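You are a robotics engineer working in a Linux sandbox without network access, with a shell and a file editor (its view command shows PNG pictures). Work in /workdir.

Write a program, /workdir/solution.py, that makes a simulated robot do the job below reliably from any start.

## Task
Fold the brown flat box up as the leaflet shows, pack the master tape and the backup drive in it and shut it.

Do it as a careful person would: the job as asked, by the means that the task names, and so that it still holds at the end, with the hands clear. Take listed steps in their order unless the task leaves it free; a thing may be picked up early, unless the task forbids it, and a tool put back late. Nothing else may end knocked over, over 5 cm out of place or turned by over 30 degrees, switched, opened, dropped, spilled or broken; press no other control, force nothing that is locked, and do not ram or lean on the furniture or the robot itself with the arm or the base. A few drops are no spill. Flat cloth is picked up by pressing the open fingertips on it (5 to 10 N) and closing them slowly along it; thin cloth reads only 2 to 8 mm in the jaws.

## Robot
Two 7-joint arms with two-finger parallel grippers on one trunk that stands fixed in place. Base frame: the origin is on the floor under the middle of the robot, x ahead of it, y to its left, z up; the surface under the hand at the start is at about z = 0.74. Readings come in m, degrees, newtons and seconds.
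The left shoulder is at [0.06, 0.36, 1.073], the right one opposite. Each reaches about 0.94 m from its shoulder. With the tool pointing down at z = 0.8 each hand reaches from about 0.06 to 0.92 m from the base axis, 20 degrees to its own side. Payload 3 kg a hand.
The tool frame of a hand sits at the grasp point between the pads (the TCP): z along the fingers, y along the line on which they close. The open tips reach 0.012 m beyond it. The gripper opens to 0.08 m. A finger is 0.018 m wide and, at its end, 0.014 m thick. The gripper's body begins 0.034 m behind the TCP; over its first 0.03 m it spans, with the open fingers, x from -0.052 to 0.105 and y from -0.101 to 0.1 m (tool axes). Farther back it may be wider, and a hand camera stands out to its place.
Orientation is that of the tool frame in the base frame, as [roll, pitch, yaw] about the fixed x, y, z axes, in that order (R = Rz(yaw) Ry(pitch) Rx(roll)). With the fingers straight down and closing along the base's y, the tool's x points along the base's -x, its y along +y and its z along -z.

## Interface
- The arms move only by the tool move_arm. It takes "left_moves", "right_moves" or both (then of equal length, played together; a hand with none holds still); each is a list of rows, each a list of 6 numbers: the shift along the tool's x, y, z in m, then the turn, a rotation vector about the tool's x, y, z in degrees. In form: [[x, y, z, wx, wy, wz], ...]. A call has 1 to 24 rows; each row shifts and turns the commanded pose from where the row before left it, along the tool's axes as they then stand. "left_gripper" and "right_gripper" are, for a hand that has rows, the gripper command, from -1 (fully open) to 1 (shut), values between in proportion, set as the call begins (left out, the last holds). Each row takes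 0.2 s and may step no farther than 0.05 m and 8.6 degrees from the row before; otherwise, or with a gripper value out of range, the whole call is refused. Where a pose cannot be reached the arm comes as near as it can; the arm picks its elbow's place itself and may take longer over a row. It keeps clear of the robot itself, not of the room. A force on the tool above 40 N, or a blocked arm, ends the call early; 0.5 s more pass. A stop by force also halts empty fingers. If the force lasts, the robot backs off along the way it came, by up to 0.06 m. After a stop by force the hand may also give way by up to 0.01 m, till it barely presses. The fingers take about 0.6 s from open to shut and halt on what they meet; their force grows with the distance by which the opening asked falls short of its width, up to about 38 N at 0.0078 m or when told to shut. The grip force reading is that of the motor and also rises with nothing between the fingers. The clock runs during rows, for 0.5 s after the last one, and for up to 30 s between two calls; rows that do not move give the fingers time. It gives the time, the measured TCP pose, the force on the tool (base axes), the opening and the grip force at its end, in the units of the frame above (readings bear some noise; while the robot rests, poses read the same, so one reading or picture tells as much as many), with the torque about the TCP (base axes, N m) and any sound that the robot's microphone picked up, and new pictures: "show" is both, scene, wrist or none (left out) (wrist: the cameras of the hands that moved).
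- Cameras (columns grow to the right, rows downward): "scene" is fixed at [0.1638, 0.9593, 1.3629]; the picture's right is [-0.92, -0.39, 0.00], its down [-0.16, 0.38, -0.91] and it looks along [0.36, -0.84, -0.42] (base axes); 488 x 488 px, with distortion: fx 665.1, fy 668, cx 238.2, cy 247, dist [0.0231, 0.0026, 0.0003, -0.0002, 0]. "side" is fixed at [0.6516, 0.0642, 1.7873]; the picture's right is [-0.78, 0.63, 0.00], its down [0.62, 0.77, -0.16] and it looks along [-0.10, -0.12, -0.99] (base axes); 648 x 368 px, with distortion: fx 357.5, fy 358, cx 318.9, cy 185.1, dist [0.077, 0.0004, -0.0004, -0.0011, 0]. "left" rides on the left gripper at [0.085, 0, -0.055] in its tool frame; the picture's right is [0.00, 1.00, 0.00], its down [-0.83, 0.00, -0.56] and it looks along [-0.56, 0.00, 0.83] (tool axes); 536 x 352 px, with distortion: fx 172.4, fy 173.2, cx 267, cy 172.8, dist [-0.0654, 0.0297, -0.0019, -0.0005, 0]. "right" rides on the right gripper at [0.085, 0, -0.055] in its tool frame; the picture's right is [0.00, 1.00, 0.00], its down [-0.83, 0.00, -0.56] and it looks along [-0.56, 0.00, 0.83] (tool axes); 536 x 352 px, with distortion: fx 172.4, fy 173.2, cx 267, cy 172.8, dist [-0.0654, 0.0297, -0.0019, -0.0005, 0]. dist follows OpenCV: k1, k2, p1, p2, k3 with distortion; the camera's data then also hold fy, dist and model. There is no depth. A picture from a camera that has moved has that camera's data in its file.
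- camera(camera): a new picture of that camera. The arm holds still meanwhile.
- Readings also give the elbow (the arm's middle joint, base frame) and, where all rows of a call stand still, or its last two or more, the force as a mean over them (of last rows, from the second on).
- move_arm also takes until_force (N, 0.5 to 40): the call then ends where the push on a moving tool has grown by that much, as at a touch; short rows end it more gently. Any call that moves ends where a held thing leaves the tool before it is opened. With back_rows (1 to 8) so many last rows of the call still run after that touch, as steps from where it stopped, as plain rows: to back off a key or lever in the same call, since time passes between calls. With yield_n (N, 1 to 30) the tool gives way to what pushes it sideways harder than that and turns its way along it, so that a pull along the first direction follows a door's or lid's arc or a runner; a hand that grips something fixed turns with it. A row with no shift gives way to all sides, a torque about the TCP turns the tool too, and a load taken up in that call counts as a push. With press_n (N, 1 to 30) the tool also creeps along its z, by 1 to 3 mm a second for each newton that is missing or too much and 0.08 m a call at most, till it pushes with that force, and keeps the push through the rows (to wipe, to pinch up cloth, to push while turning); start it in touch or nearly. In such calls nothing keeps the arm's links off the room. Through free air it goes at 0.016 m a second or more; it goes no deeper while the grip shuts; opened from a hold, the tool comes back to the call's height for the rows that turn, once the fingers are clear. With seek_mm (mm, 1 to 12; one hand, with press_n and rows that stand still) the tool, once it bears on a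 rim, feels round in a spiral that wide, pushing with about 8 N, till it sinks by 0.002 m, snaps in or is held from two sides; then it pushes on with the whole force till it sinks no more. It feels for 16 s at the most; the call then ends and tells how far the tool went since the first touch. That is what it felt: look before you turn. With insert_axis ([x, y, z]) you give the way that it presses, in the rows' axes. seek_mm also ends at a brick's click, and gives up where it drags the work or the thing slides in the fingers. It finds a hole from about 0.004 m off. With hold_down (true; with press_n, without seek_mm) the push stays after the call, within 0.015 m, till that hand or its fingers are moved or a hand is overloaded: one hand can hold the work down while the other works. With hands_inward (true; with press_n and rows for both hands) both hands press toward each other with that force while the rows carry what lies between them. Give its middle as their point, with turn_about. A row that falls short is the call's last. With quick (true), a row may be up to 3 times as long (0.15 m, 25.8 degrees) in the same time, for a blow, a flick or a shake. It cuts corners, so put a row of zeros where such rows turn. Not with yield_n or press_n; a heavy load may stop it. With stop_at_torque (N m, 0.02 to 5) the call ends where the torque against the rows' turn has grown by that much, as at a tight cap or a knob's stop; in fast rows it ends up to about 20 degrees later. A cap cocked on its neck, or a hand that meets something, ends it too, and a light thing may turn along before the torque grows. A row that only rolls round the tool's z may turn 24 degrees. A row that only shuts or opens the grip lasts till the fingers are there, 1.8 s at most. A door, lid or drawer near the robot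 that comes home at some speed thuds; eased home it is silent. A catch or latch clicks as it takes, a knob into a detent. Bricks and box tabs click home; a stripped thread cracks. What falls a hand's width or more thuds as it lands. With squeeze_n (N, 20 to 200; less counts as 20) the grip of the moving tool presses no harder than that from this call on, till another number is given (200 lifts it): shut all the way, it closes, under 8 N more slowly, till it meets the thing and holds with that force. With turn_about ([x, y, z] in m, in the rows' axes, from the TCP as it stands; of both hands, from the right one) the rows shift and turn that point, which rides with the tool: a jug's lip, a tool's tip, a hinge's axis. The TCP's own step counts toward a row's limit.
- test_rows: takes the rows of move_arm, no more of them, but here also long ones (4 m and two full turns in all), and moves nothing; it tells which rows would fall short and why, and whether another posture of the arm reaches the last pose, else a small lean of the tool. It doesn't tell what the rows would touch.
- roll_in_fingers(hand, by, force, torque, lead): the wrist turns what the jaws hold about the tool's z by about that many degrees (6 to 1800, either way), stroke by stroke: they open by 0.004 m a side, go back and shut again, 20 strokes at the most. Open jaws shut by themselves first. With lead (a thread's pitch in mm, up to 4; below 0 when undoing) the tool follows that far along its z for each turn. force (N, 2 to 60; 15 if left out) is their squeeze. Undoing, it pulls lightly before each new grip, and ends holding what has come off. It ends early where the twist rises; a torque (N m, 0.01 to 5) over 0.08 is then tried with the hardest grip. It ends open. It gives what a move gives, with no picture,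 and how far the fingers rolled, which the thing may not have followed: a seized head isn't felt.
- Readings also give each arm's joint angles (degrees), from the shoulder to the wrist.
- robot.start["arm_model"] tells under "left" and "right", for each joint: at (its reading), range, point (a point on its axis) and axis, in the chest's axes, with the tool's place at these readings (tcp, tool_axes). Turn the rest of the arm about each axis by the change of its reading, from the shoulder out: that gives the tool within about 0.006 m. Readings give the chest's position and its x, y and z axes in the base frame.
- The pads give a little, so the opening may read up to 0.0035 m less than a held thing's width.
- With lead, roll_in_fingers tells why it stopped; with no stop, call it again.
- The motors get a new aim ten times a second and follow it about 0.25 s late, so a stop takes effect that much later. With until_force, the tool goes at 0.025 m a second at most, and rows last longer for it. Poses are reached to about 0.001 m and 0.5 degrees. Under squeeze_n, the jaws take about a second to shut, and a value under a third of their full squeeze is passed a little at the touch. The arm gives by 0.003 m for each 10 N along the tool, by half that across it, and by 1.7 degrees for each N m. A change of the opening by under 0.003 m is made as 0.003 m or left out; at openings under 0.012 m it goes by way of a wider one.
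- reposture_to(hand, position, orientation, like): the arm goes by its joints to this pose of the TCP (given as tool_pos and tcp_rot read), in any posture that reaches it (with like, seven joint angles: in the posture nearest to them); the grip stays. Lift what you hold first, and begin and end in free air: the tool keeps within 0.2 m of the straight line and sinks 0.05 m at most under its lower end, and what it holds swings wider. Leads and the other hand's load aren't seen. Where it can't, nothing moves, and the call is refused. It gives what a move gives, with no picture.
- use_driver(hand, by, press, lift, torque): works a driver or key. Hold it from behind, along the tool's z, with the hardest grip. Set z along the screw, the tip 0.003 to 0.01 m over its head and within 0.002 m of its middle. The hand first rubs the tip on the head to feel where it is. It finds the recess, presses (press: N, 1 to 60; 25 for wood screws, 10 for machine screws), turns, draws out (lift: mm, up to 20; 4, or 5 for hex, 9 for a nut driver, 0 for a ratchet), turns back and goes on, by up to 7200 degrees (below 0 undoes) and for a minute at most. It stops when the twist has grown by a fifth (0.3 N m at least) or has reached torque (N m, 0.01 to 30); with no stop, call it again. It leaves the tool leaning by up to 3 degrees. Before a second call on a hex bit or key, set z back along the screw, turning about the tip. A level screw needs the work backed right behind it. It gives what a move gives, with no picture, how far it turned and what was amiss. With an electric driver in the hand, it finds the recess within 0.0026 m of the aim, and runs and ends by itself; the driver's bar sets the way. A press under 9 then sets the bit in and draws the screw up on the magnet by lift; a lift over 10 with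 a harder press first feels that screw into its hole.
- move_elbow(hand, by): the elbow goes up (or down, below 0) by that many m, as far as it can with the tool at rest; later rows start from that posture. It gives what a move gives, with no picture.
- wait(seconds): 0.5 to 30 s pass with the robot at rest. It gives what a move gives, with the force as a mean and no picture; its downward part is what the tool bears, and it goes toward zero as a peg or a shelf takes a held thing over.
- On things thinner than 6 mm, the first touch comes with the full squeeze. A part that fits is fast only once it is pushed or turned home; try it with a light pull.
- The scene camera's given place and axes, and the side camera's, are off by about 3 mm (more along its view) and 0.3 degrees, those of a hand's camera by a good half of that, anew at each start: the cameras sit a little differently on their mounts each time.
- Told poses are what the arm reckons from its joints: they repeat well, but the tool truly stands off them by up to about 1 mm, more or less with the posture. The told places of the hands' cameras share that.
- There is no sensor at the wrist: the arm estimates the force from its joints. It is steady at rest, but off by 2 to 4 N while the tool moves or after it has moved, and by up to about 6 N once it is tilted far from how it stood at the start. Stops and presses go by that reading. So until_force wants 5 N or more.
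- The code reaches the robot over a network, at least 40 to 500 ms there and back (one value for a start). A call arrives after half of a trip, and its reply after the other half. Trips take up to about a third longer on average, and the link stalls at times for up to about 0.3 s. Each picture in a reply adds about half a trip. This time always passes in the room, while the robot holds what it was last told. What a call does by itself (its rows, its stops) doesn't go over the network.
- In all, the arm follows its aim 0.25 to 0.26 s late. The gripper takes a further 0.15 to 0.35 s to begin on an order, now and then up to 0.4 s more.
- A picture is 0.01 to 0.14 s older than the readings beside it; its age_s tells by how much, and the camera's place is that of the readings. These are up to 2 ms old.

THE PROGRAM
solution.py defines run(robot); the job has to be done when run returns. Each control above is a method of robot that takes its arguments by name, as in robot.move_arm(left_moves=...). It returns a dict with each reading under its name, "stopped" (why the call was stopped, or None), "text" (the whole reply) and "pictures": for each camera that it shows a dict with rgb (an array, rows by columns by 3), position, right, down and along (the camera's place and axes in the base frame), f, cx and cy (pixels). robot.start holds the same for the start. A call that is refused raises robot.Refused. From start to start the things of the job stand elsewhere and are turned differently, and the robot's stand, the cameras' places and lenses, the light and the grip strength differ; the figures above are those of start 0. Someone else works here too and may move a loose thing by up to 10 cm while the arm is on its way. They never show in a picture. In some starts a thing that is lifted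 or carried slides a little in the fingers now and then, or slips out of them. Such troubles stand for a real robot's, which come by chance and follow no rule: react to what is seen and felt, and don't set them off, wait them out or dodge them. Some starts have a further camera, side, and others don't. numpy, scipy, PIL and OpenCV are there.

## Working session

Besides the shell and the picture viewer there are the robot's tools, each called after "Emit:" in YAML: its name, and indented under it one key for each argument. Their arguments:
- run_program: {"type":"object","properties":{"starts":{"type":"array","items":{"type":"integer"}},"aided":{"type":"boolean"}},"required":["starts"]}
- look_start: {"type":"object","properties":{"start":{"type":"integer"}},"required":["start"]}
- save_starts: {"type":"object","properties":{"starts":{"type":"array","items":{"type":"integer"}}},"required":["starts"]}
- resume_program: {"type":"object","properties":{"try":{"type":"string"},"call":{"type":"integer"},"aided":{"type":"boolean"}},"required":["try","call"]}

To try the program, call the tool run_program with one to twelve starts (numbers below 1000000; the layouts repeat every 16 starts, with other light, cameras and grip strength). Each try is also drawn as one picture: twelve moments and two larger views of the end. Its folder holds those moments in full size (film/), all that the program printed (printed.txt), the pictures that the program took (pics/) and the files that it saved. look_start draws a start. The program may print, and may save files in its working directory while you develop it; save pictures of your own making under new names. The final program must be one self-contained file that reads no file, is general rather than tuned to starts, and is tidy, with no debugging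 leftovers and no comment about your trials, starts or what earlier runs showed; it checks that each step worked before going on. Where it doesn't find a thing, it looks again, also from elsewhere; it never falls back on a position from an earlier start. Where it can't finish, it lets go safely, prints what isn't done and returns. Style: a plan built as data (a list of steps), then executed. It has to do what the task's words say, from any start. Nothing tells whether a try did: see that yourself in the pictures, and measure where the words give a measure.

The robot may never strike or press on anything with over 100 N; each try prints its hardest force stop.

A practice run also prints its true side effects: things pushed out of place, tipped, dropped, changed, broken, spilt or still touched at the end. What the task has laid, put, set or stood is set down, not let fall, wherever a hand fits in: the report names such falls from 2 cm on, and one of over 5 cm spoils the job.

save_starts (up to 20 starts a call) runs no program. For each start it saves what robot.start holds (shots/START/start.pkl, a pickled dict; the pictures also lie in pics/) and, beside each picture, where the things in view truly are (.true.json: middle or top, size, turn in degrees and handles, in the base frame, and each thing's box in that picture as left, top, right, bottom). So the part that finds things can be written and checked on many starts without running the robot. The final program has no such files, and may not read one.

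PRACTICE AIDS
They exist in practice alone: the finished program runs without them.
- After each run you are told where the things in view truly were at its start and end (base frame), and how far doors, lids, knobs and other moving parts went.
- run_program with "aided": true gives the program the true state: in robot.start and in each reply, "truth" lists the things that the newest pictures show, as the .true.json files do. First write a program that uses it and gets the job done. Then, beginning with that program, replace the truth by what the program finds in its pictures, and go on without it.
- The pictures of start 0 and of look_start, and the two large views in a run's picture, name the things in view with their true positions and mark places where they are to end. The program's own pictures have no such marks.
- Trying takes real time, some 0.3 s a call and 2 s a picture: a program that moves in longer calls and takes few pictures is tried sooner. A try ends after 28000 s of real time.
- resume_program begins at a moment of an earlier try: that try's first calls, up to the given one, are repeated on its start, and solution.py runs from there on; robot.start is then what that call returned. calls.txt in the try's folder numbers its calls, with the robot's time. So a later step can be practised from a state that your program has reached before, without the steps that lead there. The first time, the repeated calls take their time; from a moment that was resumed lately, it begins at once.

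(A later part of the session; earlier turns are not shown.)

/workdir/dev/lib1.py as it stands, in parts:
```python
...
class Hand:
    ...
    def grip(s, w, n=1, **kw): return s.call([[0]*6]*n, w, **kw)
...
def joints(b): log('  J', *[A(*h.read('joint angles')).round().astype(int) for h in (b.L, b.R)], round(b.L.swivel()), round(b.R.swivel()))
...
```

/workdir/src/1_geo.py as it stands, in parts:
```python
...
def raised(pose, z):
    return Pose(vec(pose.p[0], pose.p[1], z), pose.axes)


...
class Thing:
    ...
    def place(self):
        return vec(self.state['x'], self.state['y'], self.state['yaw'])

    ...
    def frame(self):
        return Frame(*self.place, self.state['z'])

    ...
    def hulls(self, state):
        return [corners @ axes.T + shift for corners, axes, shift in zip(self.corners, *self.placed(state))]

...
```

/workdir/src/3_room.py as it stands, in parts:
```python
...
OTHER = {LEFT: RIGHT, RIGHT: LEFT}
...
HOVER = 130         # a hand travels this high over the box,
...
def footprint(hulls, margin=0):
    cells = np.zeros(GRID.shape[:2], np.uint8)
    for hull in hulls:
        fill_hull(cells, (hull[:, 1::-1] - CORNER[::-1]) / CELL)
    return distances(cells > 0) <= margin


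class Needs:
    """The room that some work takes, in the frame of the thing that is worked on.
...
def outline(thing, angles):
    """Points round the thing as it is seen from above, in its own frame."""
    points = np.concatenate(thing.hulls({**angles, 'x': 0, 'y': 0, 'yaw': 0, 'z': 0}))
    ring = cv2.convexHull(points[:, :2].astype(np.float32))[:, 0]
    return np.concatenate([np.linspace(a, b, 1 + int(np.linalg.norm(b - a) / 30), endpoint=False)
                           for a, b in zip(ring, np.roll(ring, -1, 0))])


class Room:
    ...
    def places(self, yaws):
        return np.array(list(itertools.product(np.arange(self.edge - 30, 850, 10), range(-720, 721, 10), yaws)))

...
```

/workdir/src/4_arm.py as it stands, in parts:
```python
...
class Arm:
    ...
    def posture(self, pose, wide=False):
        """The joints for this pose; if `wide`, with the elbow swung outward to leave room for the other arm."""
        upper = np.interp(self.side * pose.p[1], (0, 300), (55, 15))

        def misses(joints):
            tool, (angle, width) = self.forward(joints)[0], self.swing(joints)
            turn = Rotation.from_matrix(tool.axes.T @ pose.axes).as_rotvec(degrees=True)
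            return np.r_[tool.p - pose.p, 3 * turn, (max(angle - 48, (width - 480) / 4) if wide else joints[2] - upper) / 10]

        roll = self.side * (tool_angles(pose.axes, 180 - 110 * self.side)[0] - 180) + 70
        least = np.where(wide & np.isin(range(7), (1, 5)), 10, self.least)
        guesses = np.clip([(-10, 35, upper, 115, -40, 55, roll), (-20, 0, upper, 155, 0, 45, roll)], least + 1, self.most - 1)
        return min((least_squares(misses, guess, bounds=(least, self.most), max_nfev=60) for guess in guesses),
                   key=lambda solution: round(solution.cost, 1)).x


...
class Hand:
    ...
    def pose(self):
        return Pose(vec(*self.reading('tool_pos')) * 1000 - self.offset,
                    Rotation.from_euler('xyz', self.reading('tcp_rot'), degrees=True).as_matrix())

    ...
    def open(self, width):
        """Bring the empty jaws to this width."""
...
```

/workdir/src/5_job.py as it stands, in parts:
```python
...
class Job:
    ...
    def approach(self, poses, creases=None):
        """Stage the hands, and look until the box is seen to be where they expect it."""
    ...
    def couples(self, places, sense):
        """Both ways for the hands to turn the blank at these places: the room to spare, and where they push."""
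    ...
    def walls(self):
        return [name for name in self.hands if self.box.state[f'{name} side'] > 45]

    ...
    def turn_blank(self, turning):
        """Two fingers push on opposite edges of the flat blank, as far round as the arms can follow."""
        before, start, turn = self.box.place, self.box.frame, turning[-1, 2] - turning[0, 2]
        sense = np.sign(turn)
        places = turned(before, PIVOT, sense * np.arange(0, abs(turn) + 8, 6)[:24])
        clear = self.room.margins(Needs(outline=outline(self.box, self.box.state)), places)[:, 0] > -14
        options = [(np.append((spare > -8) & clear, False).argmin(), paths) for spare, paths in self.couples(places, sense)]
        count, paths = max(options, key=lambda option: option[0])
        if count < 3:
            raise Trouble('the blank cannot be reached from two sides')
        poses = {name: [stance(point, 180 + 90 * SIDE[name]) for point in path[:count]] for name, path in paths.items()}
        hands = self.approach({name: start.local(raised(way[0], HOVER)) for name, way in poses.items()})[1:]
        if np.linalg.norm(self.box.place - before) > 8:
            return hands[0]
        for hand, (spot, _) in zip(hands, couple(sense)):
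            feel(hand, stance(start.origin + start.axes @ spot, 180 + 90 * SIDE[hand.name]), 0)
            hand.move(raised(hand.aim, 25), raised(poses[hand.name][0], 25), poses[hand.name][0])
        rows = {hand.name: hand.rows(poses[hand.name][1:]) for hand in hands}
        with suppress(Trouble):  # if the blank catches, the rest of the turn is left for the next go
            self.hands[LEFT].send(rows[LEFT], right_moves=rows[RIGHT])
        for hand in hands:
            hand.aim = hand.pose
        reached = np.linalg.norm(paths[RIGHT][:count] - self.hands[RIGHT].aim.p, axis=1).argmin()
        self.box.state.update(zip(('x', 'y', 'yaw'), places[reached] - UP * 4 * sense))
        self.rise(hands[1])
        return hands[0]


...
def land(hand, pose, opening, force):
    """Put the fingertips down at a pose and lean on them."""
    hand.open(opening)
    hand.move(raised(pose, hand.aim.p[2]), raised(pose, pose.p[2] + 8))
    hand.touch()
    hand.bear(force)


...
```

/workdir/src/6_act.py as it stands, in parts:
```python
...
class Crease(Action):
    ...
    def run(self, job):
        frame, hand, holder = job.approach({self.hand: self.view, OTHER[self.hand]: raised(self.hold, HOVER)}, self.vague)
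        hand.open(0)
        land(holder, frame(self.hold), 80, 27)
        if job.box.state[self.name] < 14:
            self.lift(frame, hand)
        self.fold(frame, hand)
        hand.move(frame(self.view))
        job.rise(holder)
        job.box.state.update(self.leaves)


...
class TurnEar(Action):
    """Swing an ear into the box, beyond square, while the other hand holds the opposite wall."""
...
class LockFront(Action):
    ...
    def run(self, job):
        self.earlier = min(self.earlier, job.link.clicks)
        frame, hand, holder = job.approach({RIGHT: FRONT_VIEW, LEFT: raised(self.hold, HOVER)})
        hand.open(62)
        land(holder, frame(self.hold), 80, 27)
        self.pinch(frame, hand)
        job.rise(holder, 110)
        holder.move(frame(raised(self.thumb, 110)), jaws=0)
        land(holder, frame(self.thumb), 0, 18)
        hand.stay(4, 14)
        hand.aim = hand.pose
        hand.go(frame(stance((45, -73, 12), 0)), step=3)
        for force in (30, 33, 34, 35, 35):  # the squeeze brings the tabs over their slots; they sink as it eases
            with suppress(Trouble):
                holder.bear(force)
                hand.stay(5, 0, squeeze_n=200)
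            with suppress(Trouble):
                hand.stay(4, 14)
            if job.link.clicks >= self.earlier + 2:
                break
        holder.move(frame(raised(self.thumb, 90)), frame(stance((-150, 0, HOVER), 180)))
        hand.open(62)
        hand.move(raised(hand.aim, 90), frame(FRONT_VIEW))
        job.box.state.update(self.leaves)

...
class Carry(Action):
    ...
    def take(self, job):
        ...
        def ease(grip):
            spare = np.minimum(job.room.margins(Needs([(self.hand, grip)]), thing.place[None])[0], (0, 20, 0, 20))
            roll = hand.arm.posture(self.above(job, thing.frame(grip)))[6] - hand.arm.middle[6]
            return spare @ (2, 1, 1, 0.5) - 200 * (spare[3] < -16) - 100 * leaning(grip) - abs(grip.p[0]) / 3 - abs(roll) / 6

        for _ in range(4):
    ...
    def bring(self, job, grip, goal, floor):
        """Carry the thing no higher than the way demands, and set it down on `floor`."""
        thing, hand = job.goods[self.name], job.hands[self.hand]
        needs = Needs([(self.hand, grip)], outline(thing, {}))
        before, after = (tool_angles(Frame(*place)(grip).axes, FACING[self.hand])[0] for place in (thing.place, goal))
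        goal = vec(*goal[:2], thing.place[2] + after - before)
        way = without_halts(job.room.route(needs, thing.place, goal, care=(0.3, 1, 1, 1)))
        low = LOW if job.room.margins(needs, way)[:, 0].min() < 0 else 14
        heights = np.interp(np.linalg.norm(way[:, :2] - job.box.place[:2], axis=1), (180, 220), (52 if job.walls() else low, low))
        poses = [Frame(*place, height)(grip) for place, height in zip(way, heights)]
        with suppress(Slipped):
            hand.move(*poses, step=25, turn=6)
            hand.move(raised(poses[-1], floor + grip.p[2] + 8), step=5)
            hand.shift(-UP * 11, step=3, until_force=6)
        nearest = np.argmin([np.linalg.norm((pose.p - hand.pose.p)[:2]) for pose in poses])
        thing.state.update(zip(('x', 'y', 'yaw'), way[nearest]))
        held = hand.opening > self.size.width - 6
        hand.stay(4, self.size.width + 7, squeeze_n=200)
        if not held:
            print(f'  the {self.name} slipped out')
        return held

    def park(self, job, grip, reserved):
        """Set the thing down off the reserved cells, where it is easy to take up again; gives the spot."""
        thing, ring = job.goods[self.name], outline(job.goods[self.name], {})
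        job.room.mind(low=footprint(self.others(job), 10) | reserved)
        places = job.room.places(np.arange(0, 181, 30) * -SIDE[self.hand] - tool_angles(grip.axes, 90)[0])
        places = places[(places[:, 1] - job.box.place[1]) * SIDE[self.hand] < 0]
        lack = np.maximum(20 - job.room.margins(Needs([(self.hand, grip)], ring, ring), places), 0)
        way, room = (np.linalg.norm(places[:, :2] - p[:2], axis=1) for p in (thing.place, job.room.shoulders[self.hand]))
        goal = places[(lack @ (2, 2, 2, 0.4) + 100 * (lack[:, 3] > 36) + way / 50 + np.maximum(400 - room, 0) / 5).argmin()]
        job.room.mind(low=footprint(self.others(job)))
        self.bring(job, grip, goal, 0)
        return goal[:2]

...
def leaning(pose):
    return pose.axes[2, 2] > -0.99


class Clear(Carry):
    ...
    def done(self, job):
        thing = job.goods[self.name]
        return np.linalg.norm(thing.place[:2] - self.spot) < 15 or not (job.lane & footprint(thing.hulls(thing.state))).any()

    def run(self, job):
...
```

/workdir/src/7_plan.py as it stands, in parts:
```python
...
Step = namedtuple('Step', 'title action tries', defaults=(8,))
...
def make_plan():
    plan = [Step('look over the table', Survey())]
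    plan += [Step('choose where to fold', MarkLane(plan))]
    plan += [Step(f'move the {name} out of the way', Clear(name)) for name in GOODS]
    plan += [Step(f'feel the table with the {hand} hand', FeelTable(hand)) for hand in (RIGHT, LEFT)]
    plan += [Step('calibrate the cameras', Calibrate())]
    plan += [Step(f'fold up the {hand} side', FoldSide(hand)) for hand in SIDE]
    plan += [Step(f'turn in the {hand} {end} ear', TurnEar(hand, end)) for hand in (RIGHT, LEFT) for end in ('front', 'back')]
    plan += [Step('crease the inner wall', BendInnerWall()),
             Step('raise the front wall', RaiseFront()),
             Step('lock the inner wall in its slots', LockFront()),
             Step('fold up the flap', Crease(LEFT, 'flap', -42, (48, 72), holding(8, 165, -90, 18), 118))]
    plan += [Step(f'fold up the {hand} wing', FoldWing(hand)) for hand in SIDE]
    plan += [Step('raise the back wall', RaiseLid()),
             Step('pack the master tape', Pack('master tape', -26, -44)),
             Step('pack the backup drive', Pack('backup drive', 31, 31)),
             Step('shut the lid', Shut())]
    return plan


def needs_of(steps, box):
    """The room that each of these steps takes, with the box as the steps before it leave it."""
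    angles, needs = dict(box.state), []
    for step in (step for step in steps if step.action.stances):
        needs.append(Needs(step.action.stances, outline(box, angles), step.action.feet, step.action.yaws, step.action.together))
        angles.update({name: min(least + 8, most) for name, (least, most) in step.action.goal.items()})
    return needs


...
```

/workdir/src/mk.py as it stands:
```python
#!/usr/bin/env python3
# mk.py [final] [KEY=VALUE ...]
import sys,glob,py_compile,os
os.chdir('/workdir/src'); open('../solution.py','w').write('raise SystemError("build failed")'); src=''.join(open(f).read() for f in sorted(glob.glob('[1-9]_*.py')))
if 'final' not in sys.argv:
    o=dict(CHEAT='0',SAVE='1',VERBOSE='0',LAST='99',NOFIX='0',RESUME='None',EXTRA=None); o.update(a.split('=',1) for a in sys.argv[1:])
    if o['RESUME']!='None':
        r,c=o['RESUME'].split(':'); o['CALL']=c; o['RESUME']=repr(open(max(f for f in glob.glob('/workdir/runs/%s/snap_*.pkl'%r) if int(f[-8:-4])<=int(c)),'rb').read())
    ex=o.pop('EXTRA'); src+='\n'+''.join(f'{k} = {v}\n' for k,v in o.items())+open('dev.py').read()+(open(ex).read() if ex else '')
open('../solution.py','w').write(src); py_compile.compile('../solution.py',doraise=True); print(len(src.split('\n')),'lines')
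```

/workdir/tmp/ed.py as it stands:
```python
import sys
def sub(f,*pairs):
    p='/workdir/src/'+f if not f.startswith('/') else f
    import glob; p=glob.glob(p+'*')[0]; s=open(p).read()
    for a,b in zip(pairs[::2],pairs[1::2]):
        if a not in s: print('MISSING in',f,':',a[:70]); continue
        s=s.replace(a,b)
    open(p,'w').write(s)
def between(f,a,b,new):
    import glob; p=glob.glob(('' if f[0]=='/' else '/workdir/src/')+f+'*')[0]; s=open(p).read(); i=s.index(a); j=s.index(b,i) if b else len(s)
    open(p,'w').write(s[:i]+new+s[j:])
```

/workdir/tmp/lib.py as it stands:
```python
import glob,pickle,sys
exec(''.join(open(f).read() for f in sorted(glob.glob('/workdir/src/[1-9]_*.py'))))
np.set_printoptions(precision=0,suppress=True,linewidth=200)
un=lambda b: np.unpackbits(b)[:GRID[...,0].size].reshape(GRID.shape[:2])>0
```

```bash
cd /workdir; ./L 329
```

```text
== runs/122_start177
329 s l 6 w62 l [-40.5 97.1 14.8] [-0 -1 2] r [44.2 -124.6 142.5] [-0 0 1] 
330 s l 3 w62 l [-39.7 97.2 14.5] [-4 -4 15] r [44 -124.9 142.6] [0 1 1] 
331 s l 2 w62 l [-39.7 97.2 14.4] [-4 -5 21] r [44.1 -125 142.7] [-0 1 1] 
332 s l 1 w62 l [-39.7 97.2 14.4] [-5 -6 25] r [44 -125.1 142.7] [0 1 1] 
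333 s r 8 w62 l [-39.6 97.3 14.4] [-5 -6 26] r [45.3 -112.6 43 ] [0 1 0] FW=33 WT=5 IW=81 0
334 s r 10 w62 l [-39.4 97.5 14.4] [-4 -5 25] r [45.3 -67.3 65.1] [1 -4 -2] FW=81 WT=5 IW=81 0
335 s r 2 w55 l [-39 97.9 14.6] [-5 -4 25] r [45.6 -69.7 62.8] [1 -3 -0] FW=81 WT=5 IW=81 0
336 s r 1 w47 l [-39 97.9 14.6] [-4 -3 25] r [44.6 -71.9 61.3] [1 -3 2] FW=81 WT=5 IW=81 0
337 s r 2 w40 l [-39 97.9 14.6] [-4 -3 24] r [44.8 -72.8 58.1] [0 -2 1] FW=80 WT=5 IW=81 0
338 s r 5 w35 l [-38.9 98 14.6] [-5 -3 25] r [45.1 -68.5 50.7] [-1 -0 3] FW=81 WT=7 IW=103 0
339 s r 4 w27 l [-38.9 98 14.6] [-4 -3 25] r [45.1 -67.4 42.9] [1 2 3] FW=88 WT=9 IW=126 0
340 s r 3 w21 l [-38.6 97.6 14.5] [-3 -4 24] r [45 -68 38.7] [-0 5 9] FW=91 WT=18 IW=132 0
341 s r 3 w15 l [-38.2 97.3 14.5] [-2 -4 24] r [44.9 -69.1 36.3] [3 9 14] FW=91 WT=33 IW=129 0
342 s r 1 w12 l [-38.2 97.1 14.5] [-2 -5 24] r [44.9 -70.4 32.8] [0 7 4] FW=91 WT=46 IW=126 0
343 s r 4 w9 l [-38.1 97 14.5] [-2 -5 24] r [44.8 -72.3 30.9] [0 6 -0] FW=91 WT=57 IW=122 0
344 s l 3 w9 l [-40 97.3 109.6] [0 -0 2] r [45 -73.9 31 ] [1 -1 0] 
345 s l 5 w9 l [-53.1 -72.7 110.3] [-0 -1 1] r [44.9 -73.6 31 ] [2 -1 3] 
346 s l 2 w9 l [-52.9 -72.7 71.5] [-0 -2 2] r [44.9 -73.6 31 ] [1 -0 2] 
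347 s l 6 w9 l [-53.6 -72.8 62.7] [0 -2 2] r [45.1 -73.8 31 ] [2 -1 0] 
348 s l 3 w9 l [-53.6 -72.7 62.2] [-2 -2 12] r [45.1 -73.7 30.9] [2 -0 0] 
349 s l 1 w9 l [-53.1 -72.7 62.4] [-3 -2 17] r [45.2 -73.8 30.9] [2 0 0] 
350 s r 4 w14 l [-53 -72.8 62.3] [-3 -2 17] r [45.1 -73.8 31.1] [1 1 0] FW=91 WT=60 IW=111 0
351 s r 3 w14 l [-52.9 -72.6 61.9] [-2 -2 16] r [45 -73 23.9] [1 -0 1] FW=90 WT=66 IW=107 0
352 s l 3 w14 l [-52.9 -72 61.3] [-5 -2 25] r [44.9 -73.1 23.8] [1 0 0] 
353 s l 1 w14 l [-52.8 -72.1 61.2] [-5 -2 28] r [44.9 -73.1 23.8] [1 0 0] 
354 STOP in row 1 (left hand): the force on the tool passed its limit at 40 N (the readings are from after the stop); the commanded pose is now the mea
354 s r 5 w9 l [-52.9 -72 61 ] [0 -1 2] r [44.9 -72.8 23.9] [1 -0 0] FW=90 WT=70 IW=110 0
355 s r 4 w14 l [-52.8 -73.1 62.5] [-1 -3 6] r [44.8 -73.1 24.2] [1 0 1] FW=90 WT=63 IW=109 0
356 s l 3 w14 l [-52.8 -72.6 61.1] [-3 -2 17] r [44.6 -73.3 23.9] [1 0 -0] 
357 s l 3 w14 l [-52.8 -72.5 60.9] [-5 -2 29] r [44.7 -73.4 24 ] [1 -0 -0] 
358 s l 1 w14 l [-52.7 -72.5 60.8] [-6 -2 34] r [44.7 -73.4 24.1] [1 -0 0] 
359 s r 5 w9 l [-52.4 -72 60.3] [-5 -1 32] r [45 -73.7 23.5] [2 -1 -0] FW=90 WT=76 IW=104 0
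360 SND heard: click, click
360 s r 4 w14 l [-52.3 -71.7 59.6] [-4 0 30] r [44.6 -72.9 23.8] [1 -1 -0] FW=90 WT=85 IW=96 0
361 s l 6 w14 l [-150.1 -1.4 141.9] [0 -1 -0] r [45 -72.9 23.5] [1 -1 -0] 
362 s r 2 w62 l [-150.2 -1 141.8] [-0 -1 -0] r [44.9 -72.9 23.6] [1 -1 -0] FW=89 WT=83 IW=96 0
363 s r 4 w62 l [-150.1 -1.2 141.9] [-0 -1 0] r [45.4 -125.9 141.1] [0 1 1] 
367 s r 2 w0 l [-460.4 -32.5 341.7] [-0 -1 0] r [10 -125.1 182.3] [0 0 -0] 
368 see box 1 [528 -18 -75] q0.86 err [-1.1 0.2 -0.4] FW 90/89 WT 41/83 
368 ## the box is done [812s]
368 real 1043s
```

```bash
cd /workdir/tmp; cat > e.py <<'E'
from ed import *
sub('6_', '''        hand.open(62)
        land(holder, frame(self.hold), 80, 27)''', '''        hand.open(62)
        land(holder, frame(self.hold), 80, 19)''',
"for force in (30, 33, 34, 35, 35):  # the squeeze brings the tabs over their slots; they sink as it eases",
"for force in (21, 31, 33, 35, 35, 35):  # the squeeze brings the tabs over their slots; they sink as it eases")
E
python e.py; cd ../src; cat 3_room.py; cat ../tmp/dry.py
```

```text
# ---------------------------------------------------------------------------------------- the room

LEFT, RIGHT = 'left', 'right'
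OTHER = {LEFT: RIGHT, RIGHT: LEFT}
SIDE = {LEFT: -1, RIGHT: 1}         # the box's x on the side of each hand
FACING = {LEFT: 70, RIGHT: 290}     # the middle of the facings that each wrist can turn to
HAND_BALLS = [(0, -78, -62, 30), (0, 78, -62, 30), (92, 0, -67, 20), (-38, 0, -65, 20),
              (0, 0, -150, 55), (0, 0, -210, 75)]  # the hand without its fingers: x, y, z and radius
LOW = 28            # things up to this height are low
HOVER = 130         # a hand travels this high over the box,
ALOFT = 330         # and this high over everything


def span(line, back):
    """How far an arm is stretched, with its flange at the end of `line` from the shoulder and its tool along `back`."""
    return np.linalg.norm(line - 88 * unit(line - back * (line * back).sum(-1, keepdims=True)), axis=-1)


def distances(taken):
    """The distance of each cell from the taken ones, negative inside them."""
    outside, inside = (cv2.distanceTransform(m.astype(np.uint8), cv2.DIST_L2, 5) for m in (~taken, taken))
    return np.clip(outside - inside, -200, 200) * CELL


def footprint(hulls, margin=0):
    cells = np.zeros(GRID.shape[:2], np.uint8)
    for hull in hulls:
        fill_hull(cells, (hull[:, 1::-1] - CORNER[::-1]) / CELL)
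    return distances(cells > 0) <= margin


class Needs:
    """The room that some work takes, in the frame of the thing that is worked on.

    `stances` are pairs of a hand and a pose, `outline` is the thing's own extent and `feet` are the
    points that need the table under them. `yaws` are the least and most that the thing may be turned, and
    `together` says that the two hands are there at the same time.
    """

    def __init__(self, stances=(), outline=(), feet=(), yaws=(-360, 360), together=False, shut=False):
        self.stances, self.feet, self.yaws, self.together = list(stances), np.reshape(feet, (-1, 2)), yaws, together
        hand = np.r_[[(0, side * (7 if shut else 47), 4, 11) for side in (-1, 1)], HAND_BALLS]
        balls = [np.c_[pose.p + hand[:, :3] @ pose.axes.T, hand[:, 3]] for _, pose in stances]
        self.balls = np.concatenate(balls + [np.array([(x, y, 0, 5) for x, y in outline]).reshape(-1, 4)])


def outline(thing, angles):
    """Points round the thing as it is seen from above, in its own frame."""
    points = np.concatenate(thing.hulls({**angles, 'x': 0, 'y': 0, 'yaw': 0, 'z': 0}))
    ring = cv2.convexHull(points[:, :2].astype(np.float32))[:, 0]
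    return np.concatenate([np.linspace(a, b, 1 + int(np.linalg.norm(b - a) / 30), endpoint=False)
                           for a, b in zip(ring, np.roll(ring, -1, 0))])


class Room:
    """The table's edge and what stands on the table, carved out of several views."""

    def __init__(self, views, box, goods, shoulders):
        self.shoulders = shoulders
        free = np.zeros((2, *GRID.shape[:2]), bool)
        for view in views:
            clear = cv2.erode(np.uint8(view.bare), np.ones((3, 3)))
            blank = np.zeros_like(clear)
            for hull in box.hulls(box.state):
                fill_hull(blank, view.pixels(hull))
            for level, (height, image) in enumerate(((0, clear), (45, clear | cv2.dilate(blank, np.ones((5, 5)))))):
                free[level] |= view.sample(np.float32(image * ~view.blank), grid_at(height)) > 0.5
        table = GRID[cv2.erode(free[0].astype(np.uint8), np.ones((9, 9))) > 0]
        self.edge, self.wall = np.percentile(table, 0.3, axis=0) - 4 * CELL
        free[0] |= footprint(box.hulls(box.state), 8) | footprint([t.hulls(t.state)[0] for t in goods], 12)
        free[0] |= (GRID[..., 0] < self.edge + 12) & (GRID[..., 0] > 190) & (GRID[..., 1] > self.wall)
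        self.fixed_low, self.fixed_tall = (cv2.morphologyEx(np.uint8(taken), cv2.MORPH_OPEN, np.ones((2, 2))) > 0
                                           for taken in (~free[0], ~free[0] & ~free[1]))
        self.mind()

    def mind(self, low=False, tall=False):
        """From now on, keep clear of these cells too."""
        self.low, self.tall = distances(self.fixed_low | low | tall), distances(self.fixed_tall | tall)

    @staticmethod
    def read(cells, points):
        index = np.clip(np.round((points[..., :2] - CORNER) / CELL), 0, np.subtract(cells.shape, 1)).astype(int)
        return cells[index[..., 0], index[..., 1]]

    def margins(self, needs, places):
        """For each place (x, y, yaw), what is to spare: from low things, tall things, the edge, in reach."""
        c, s = cos(places[:, 2:]), sin(places[:, 2:])

        def spread(points):
            x, y = np.reshape(points, (-1, np.shape(points)[-1])).T[:2]
            return np.stack([places[:, :1] + c * x - s * y, places[:, 1:2] + s * x + c * y], -1)

        def turn(direction):
            return np.c_[spread(direction)[:, 0] - places[:, :2], np.full(len(places), direction[2])]

        balls, bottom, radius = spread(needs.balls), needs.balls[:, 2] - needs.balls[:, 3], needs.balls[:, 3]
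        tall = [self.read(self.tall, balls) - radius - 12]
        reach, arms = [10 + 4 * (np.ptp(needs.yaws) / 2 - abs(wrap(places[:, 2] - np.mean(needs.yaws))))], []
        for hand, pose in needs.stances:
            back, shoulder = turn(-pose.axes[:, 2]), self.shoulders[hand]
            flange = turn(pose.p) + places * (1, 1, 0) + 207 * back
            line = flange - shoulder
            facing = FACING[hand] + wrap(places[:, 2] + tool_angles(pose.axes, 0)[0] - FACING[hand])
            roll = facing - 180 - np.degrees(np.arctan2(line[:, 1], line[:, 0])) - 50 * SIDE[hand]
            reach += [700 - span(line, back), span(line, back) - 240, 2 * (152 - abs(roll))]
            elbow = -0.6 * line + 170 * SIDE[hand] * unit(np.cross(line, UP)) + 150 * UP
            wrist = flange + 88 * unit(elbow - back * (elbow * back).sum(1)[:, None])
            tall.append(self.read(self.tall, wrist) - 50)
            arms.append((hand, flange, wrist, unit(flange + elbow - wrist)))
        for (hand, _, wrist, forearm), (other, flange, _, _) in itertools.permutations(arms, 2):
            if hand != other and needs.together:
                reach += [np.linalg.norm((wrist + forearm * d - flange)[:, :2], axis=1) - 175 for d in (0, 70, 140)]
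        kinds = ((self.read(self.low, balls) - radius - 8)[:, bottom < LOW], np.column_stack(tall),
                 spread(needs.feet)[..., 0] - self.edge - 12, np.column_stack(reach))
        return np.stack([kind.min(1, initial=99) for kind in kinds], 1)

    def places(self, yaws):
        return np.array(list(itertools.product(np.arange(self.edge - 30, 850, 10), range(-720, 721, 10), yaws)))

    def route(self, needs, start, goal, pivot=(0, 0, 0), care=(15, 5, 1, 1), turnable=None):
        """The three legs of a way: straight to where there is room to turn, round `pivot`, straight to the goal.

        `care` weighs the four margins. `turnable` gives a further margin for the places of the turn.
        """
        turning = turned(start, pivot, np.linspace(0, goal[2] - start[2], 13))
        direct = (goal - turning[-1])[:2]
        spots = [(0, 0), direct, *(direct / 2 + list(itertools.product(range(-160, 161, 20), repeat=2)))]
        turning = turning + np.array([(x, y, 0) for x, y in spots])[:, None]
        legs = np.linspace(start, turning[:, 0], 8, axis=1), turning, np.linspace(turning[:, -1], goal, 8, axis=1)
        ways = np.concatenate(legs, 1)
        risks = (np.maximum(12 - self.margins(needs, ways.reshape(-1, 3)), 0) ** 2 @ care).reshape(len(ways), -1)
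        if turnable:
            risks[:, 8:21] += 10 * np.maximum(12 - turnable(turning.reshape(-1, 3)), 0).reshape(len(ways), -1) ** 2
        costs = (np.linalg.norm(np.diff(ways, axis=1) * (1, 1, 3), axis=2) * (1 + risks[:, 1:] / 30)).sum(1)
        costs[0] = 0.8 * costs[0] - 30
        return [leg[costs.argmin()] for leg in legs]


def turned(place, pivot, angles):
    """The places that a thing passes as it turns by these angles round one of its points."""
    yaws = place[2] + angles
    return np.c_[place[:2] + ((rotation(UP * place[2]) - rotation(np.outer(yaws, UP))) @ pivot)[:, :2], yaws]


def without_halts(legs):
    way = np.concatenate(legs)
    return way[np.linalg.norm(np.diff(way, axis=0, append=np.inf), axis=1) > 0.01]


# dry.py [-v] layouts...   (layout>=100: random variation of layout%100)
import os; os.environ['OMP_NUM_THREADS']=os.environ['OPENBLAS_NUM_THREADS']='1'
exec(open('/workdir/tmp/lib.py').read())
cv2.setNumThreads(1)
V='-v' in sys.argv
def fk(arm,q):
    A,s,P,X=np.eye(3),np.zeros(3),[],[]
    for T,p,a in zip(rotation(arm.axes*(q-arm.at)[:,None]),arm.points,arm.axes):
        P.append(A@p+s); X.append(A@a); A,s=A@T,s+A@(p-T@p)
    return Pose(A@arm.tool.p+s,A@arm.tool.axes),np.array(P),np.array(X)
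def ik(arm,q,pose):
    lo,hi=arm.rng; free=np.ones(7)
    for _ in range(16):
        t,P,X=fk(arm,q); e=np.r_[pose.p-t.p,300*Rotation.from_matrix(pose.axes@t.axes.T).as_rotvec()]
        if np.linalg.norm(e)<.5: break
        tg=unit(np.cross(P[5]-P[0],P[3]-P[0])); ln=P[5]-P[0]; k=(P[3]-P[0])@ln/(ln@ln); sw=(np.cross(X,P[3]-P)@tg)*(np.arange(7)<3)-k*(np.cross(X,P[5]-P)@tg)*(np.arange(7)<4); J=np.r_[np.cross(X,t.p-P).T,300*X.T,[sw*.15]]*free; d=np.degrees(J.T@np.linalg.solve(J@J.T+400*np.eye(7),np.r_[e,0])); q=q+d/max(1,abs(d).max()/6); free*=(q>lo)&(q<hi); q=np.clip(q,lo,hi)
    return q,np.linalg.norm(e)
def balls(arm,q):
    t,P,X=fk(arm,q); z=t.axes[:,2]; f=P[4]-384*X[4]*np.sign(X[4]@(P[4]-P[3]))
    seg=[(P[0],P[2],62,6),(P[3]-50*X[3],P[3]+50*X[3],62,3),(f,P[4],58,9),(P[5]-40*X[5],P[5]+40*X[5],55,3),(P[5]+80*X[5]*-arm.side,P[5]+80*X[5]*-arm.side+(f-P[4])*150/384,50,4),(t.p-250*z,t.p-120*z,48,4),(t.p+t.axes@(0,-75,-62),t.p+t.axes@(0,75,-62),30,5)]
    return np.concatenate([np.c_[np.linspace(a,b,n),np.full(n,r)] for a,b,r,n in seg]+[[[*(t.p+t.axes@(92,0,-67)),20],[*(t.p+t.axes@(0,47,4)),10],[*(t.p+t.axes@(0,-47,4)),10]]])
class Fake:
    class Refused(Exception): pass
    def __init__(s,start):
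        s.start=start; s.arm={n:Arm(start,n) for n in SIDE}; s.q={n:vec(*start[n+'_joint angles']) for n in SIDE}; s.w={n:80 for n in SIDE}; s.worst={}; s.job=None; s.step='survey'; s.n=0
        for n,a in s.arm.items(): a.rng=vec(*start['arm_model'][n]['range']).T
        s.pose={n:fk(s.arm[n],s.q[n])[0] for n in SIDE}; s.B={n:balls(s.arm[n],s.q[n]) for n in SIDE}
    def note(s,k,v,n):
        if k=='ik' and s.worst.get((s.step,k),(9,))[0]<-4: return
        if v<s.worst.get((s.step,k),(1e9,))[0]: s.worst[s.step,k]=(v,n[0],s.n,np.r_[s.pose[n].p,tool_angles(s.pose[n].axes,FACING[n]),s.q[n]])
    def check(s,n):
        b=s.B[n]=balls(s.arm[n],s.q[n]); o=s.B[OTHER[n]]
        s.note('arm',(np.linalg.norm(b[:,None,:3]-o[:,:3],axis=2)-b[:,None,3]-o[:,3]).min(),n)
        s.note('wall',(b[:,1]-b[:,3]).min()-s.wall-10,n)
        q=b[:,:2]-s.LC-(0,8); u=q@heading(-100)[:2]; d=q@heading(-10)[:2]; z=b[:,2]
        e=np.c_[np.maximum(-u,u-420),np.max([z*.467-d*.884,z-265,d-193,-d],0)]
        s.note('leaf',(np.linalg.norm(np.maximum(e,0),axis=1)+np.minimum(e.max(1),0)-b[:,3]).min(),n)
        m=(b[:,2]-b[:,3]<np.where(b[:,1]>0,130,-99))&(b[:,0]-b[:,3]>230)
        s.note('tall',(Room.read(s.tall,b[m])-b[m,3]).min(initial=99),n)
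        m=(b[:,2]-b[:,3]<22)&(b[:,0]>230)
        s.note('low',(Room.read(s.low,b[m])-b[m,3]).min(initial=99),n)
    def reply(s):
        s.n+=1; r=dict(stopped=None,text='heard click click')
        for n,p in s.pose.items(): r.update({n+'_tool_pos':(p.p+UP*740)/1000,n+'_tcp_rot':Rotation.from_matrix(p.axes).as_euler('xyz',degrees=True),n+'_grip_width':s.w[n]/1000,n+'_force':s.force})
        return r
    force=np.zeros(3)
    def move_arm(s,**k):
        for i in range(max(len(k.get(n+'_moves',())) for n in SIDE)):
            for n in SIDE:
                if n+'_gripper' in k: s.w[n]=(1-k[n+'_gripper'])*40
                if n+'_moves' not in k: continue
                r=vec(*k[n+'_moves'][i]); p=s.pose[n]
                assert np.linalg.norm(r[:3])<=.05 and np.linalg.norm(r[3:])<=8.6 and i<24,'row too long'
                if not r.any(): continue
                s.pose[n]=Pose(p.p+p.axes@r[:3]*1000,p.axes@rotation(r[3:])); s.q[n],e=ik(s.arm[n],s.q[n],s.pose[n]); s.note('ik',10 if e<2 else -e,n); s.check(n)
        return s.reply()
    def reposture_to(s,hand,position,orientation,like):
        s.pose[hand]=Pose(vec(*position)*1000-UP*740,Rotation.from_euler('xyz',orientation,degrees=True).as_matrix()); q,e=ik(s.arm[hand],vec(*like),s.pose[hand]); s.note('ik',10 if e<2 else -e,hand)
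        step=s.step; s.step+='~'
        for s.q[hand] in np.linspace(s.q[hand],q,10)[1:]: s.check(hand)
        s.step=step; s.check(hand); return s.reply()
def one(k):
    out=[]; g=globals(); g['print']=lambda *a: out.append('!'+str(a[0]).strip()) if str(a[0]).startswith('  ') else None
    S=pickle.load(open(f'/workdir/rooms/{k%100}.pkl','rb')); R=Fake(pickle.load(open(f'/workdir/shots/{k%100}/start.pkl','rb'))); rm=S['room']; fl,ft=un(rm['fixed_low']),un(rm['fixed_tall'])
    rm['shoulders']={n:a.points[0] for n,a in R.arm.items()}
    for t in (S['box'],*S['goods'].values()): t['z']=0
    if k>=100:
        rng=np.random.default_rng(k); S['box']['x']+=rng.uniform(-25,25); S['box']['y']+=rng.uniform(0,30); S['box']['yaw']+=rng.uniform(-12,12)
        for t in S['goods'].values(): t['yaw']=rng.uniform(0,360); t['y']+=rng.uniform(0,30); t['x']+=rng.uniform(-20,20)
    import lay; R.LC=np.array(lay.LC[k%100]); R.wall=rm['wall']; R.tall=distances(ft); R.low=distances(fl); job=R.job=Job(R); plan=make_plan(); cur=[None]
    def survey(self,job):
        for p in SURVEY[:2]:
            for n,q in p.items(): job.travel(job.hands[n],q)
        job.room=Room.__new__(Room); job.room.__dict__.update(rm); job.room.fixed_low,job.room.fixed_tall=fl,ft; job.room.mind(); job.box.state=S['box']; self.finished=True
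        for n,t in S['goods'].items(): job.goods[n].state=t
    Survey.run=survey; Hand.view=lambda s: None; Hand.bear=lambda s,f: None; Hand.correct=lambda s,e: None; Hand.touch=lambda s,d=0: s.shift(-UP*8)
    def grasp(s,f):
        R.w[s.name]=cur[0].size.width if f==30 else 3; s.stay(1); return s.opening
    Hand.grasp=grasp
    def believe(s,t,v,creases=None,*a,**k):
        for c in creases or {}:
            if c in cur[0].goal and not cur[0].done(job) and R.step!='slide': t.state[c]={'inner wall':78,'front wall':38 if R.step=='14' else 89,'flap':58,'back wall':31 if R.step=='19' else 90,'lid':18 if R.step=='19' else 90}.get(c,95 if 'wing' in c else 84 if 'ear' in c else 89)
        return True
    Job.believe=believe
    def cal(self,job):
        for n in job.hands:
            for p in self.poses: job.approach({n:p})
        self.finished=True
    Calibrate.run=cal
    slide=Job.slide
    def sl(s,goal):
        st=R.step; R.step='slide'; a=s.box.place; slide(s,goal); R.step=st; out.append('%s>%d,%d,%d'%(cur[1:] and cur[1]+1,*s.box.place[:2],wrap(s.box.place[2])))
    Job.slide=sl
    for i,s in enumerate(plan):
        def f(job,i=i,s=s,run=s.action.run):
            cur[:]=s.action,i; m=job.room.margins(needs_of([s],job.box)[0],job.box.place[None])[0] if s.action.stances else [0]; out.extend(['(%d:%s%d)'%(i,'LTER'[np.argmin(m)],min(m))] if min(m)<-1 else []); R.step=str(i); R.force=job.box.frame.axes@s.action.out*15 if hasattr(s.action,'out') else np.zeros(3); run(job)
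        s.action.run=f
    if os.environ.get('X'): exec(os.environ['X'],{**g,**locals()})
    left=execute(job,plan[:int(os.environ.get('N',99))]); R.step='end'; job.let_go()
    lim=dict(arm=float(os.environ.get('A',5)),wall=15,tall=5,leaf=10,low=0,ik=0)
    bad=['%s:%s%d%s%s'%(st,kd,v[0],v[1],'%s\n    '%v[3].round().astype(int).tolist() if V else '') for (st,kd),v in R.worst.items() if v[0]<lim[kd] and kd in os.environ.get('K',kd)]
    return '%d n%d %s%s\n     %s'%(k,R.n,' '.join(out),' LEFT '+left[0].title if left else '',' '.join(bad)[:int(os.environ.get('W',700)) if V else 170])
if __name__=='__main__':
    from multiprocessing import Pool
    ks=[int(a) for a in sys.argv[1:] if a[0]!='-'] or sorted(int(f[:-4]) for f in os.listdir('/workdir/rooms'))
    with Pool(min(os.cpu_count(),len(ks)),maxtasksperchild=1) as P:
        for r in P.imap(one,ks): sys.stdout.write(r+'\n')
```

```bash
cd /workdir/tmp; cat > e.py <<'E'
from ed import *
sub('4_', '''            return np.r_[tool.p - pose.p, 3 * turn, (max(angle - 48, (width - 480) / 4) if wide else joints[2] - upper) / 10]
''', '''            elbow = max(angle - 48, (width - 480) / 4) if wide else joints[2] - upper
            return np.r_[tool.p - pose.p, 3 * turn, elbow / 10]
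''', '''        guesses = np.clip([(-10, 35, upper, 115, -40, 55, roll), (-20, 0, upper, 155, 0, 45, roll)], least + 1, self.most - 1)
        return min((least_squares(misses, guess, bounds=(least, self.most), max_nfev=60) for guess in guesses),
                   key=lambda solution: round(solution.cost, 1)).x
''', '''        guesses = [(-10, 35, upper, 115, -40, 55, roll), (-20, 0, upper, 155, 0, 45, roll)]
        solutions = [least_squares(misses, guess, bounds=(least, self.most), max_nfev=60)
                     for guess in np.clip(guesses, least + 1, self.most - 1)]
        return min(solutions, key=lambda solution: round(solution.cost, 1)).x
''')
sub('5_', '''        options = [(np.append((spare > -8) & clear, False).argmin(), paths) for spare, paths in self.couples(places, sense)]
''', '''        options = [(np.append((spare > -8) & clear, False).argmin(), paths)
                   for spare, paths in self.couples(places, sense)]
''')
sub('6_', '''        frame, hand, holder = job.approach({self.hand: self.view, OTHER[self.hand]: raised(self.hold, HOVER)}, self.vague)
''', '''        poses = {self.hand: self.view, OTHER[self.hand]: raised(self.hold, HOVER)}
        frame, hand, holder = job.approach(poses, self.vague)
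''', '''            return spare @ (2, 1, 1, 0.5) - 200 * (spare[3] < -16) - 100 * leaning(grip) - abs(grip.p[0]) / 3 - abs(roll) / 6
''', '''            awkward = 200 * (spare[3] < -16) + 100 * leaning(grip) + abs(grip.p[0]) / 3 + abs(roll) / 6
            return spare @ (2, 1, 1, 0.5) - awkward
''', '''        heights = np.interp(np.linalg.norm(way[:, :2] - job.box.place[:2], axis=1), (180, 220), (52 if job.walls() else low, low))
''', '''        from_box = np.linalg.norm(way[:, :2] - job.box.place[:2], axis=1)
        heights = np.interp(from_box, (180, 220), (52 if job.walls() else low, low))
''', '''        way, room = (np.linalg.norm(places[:, :2] - p[:2], axis=1) for p in (thing.place, job.room.shoulders[self.hand]))
        goal = places[(lack @ (2, 2, 2, 0.4) + 100 * (lack[:, 3] > 36) + way / 50 + np.maximum(400 - room, 0) / 5).argmin()]
''', '''        way = np.linalg.norm(places[:, :2] - thing.place[:2], axis=1)
        cramped = np.maximum(400 - np.linalg.norm(places[:, :2] - job.room.shoulders[self.hand][:2], axis=1), 0)
        goal = places[(lack @ (2, 2, 2, 0.4) + 100 * (lack[:, 3] > 36) + way / 50 + cramped / 5).argmin()]
''', '''        return np.linalg.norm(thing.place[:2] - self.spot) < 15 or not (job.lane & footprint(thing.hulls(thing.state))).any()
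''', '''        in_lane = (job.lane & footprint(thing.hulls(thing.state))).any()
        return not in_lane or np.linalg.norm(thing.place[:2] - self.spot) < 15
''')
sub('7_', '''    plan += [Step(f'turn in the {hand} {end} ear', TurnEar(hand, end)) for hand in (RIGHT, LEFT) for end in ('front', 'back')]
''', '''    plan += [Step(f'turn in the {hand} {end} ear', TurnEar(hand, end))
             for hand in (RIGHT, LEFT) for end in ('front', 'back')]
''', '''    for step in (step for step in steps if step.action.stances):
        needs.append(Needs(step.action.stances, outline(box, angles), step.action.feet, step.action.yaws, step.action.together))
        angles.update({name: min(least + 8, most) for name, (least, most) in step.action.goal.items()})
''', '''    for action in (step.action for step in steps if step.action.stances):
        needs.append(Needs(action.stances, outline(box, angles), action.feet, action.yaws, action.together))
        angles.update({name: min(least + 8, most) for name, (least, most) in action.goal.items()})
''')
E
python e.py; cd ../src; ./mk.py final; awk 'length>120{print FILENAME": "FNR": "length}' [1-9]_*.py; cd ../tmp; head -20 lib.py; time python dry.py 2>&1 | tail -40
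```

```text
1754 lines
import glob,pickle,sys
exec(''.join(open(f).read() for f in sorted(glob.glob('/workdir/src/[1-9]_*.py'))))
np.set_printoptions(precision=0,suppress=True,linewidth=200)
un=lambda b: np.unpackbits(b)[:GRID[...,0].size].reshape(GRID.shape[:2])>0
0 n390 4>578,90,-83 (13:R-1) 16>508,4,-60
     13:arm1r
1 n435 4>422,33,-124 8>520,-8,-75 16>436,-20,-65 22>484,4,-50
     
2 n419 9>532,-32,-85 16>508,-8,-60
     
3 n457 6>471,-73,-102 13>520,-44,-74 16>448,-116,-59 22>520,-80,-40
     
4 n443 8>520,4,-75 16>436,-20,-65 22>484,4,-50
     10:ik-2l
5 n412 4>530,43,-92 13>532,16,-85 16>496,-8,-60 (22:T-3)
     
6 n385 13>544,-20,-85 16>508,4,-60
     
7 n412 10>544,4,-84 16>508,4,-59
     
8 n430 4>425,-13,-88 9>544,-32,-85 16>448,-68,-70 20>496,-20,-55
     
9 n450 4>535,-80,153 4>458,-105,-120 8>520,-56,-85 16>448,-116,-60 22>520,-80,-40
     
10 n449 4>503,122,-105 11>520,4,-75 16>436,4,-65 22>484,4,-50
     18:leaf7r
11 n428 4>531,31,-88 16>508,4,-60
     
12 n425 9>520,-56,-75 16>436,-56,-65 22>508,-32,-45
     
13 n417 9>568,-44,-85 16>460,-116,-65 22>532,-68,-50
     
real	7m7.118s
user	10m41.663s
sys	0m25.449s
```

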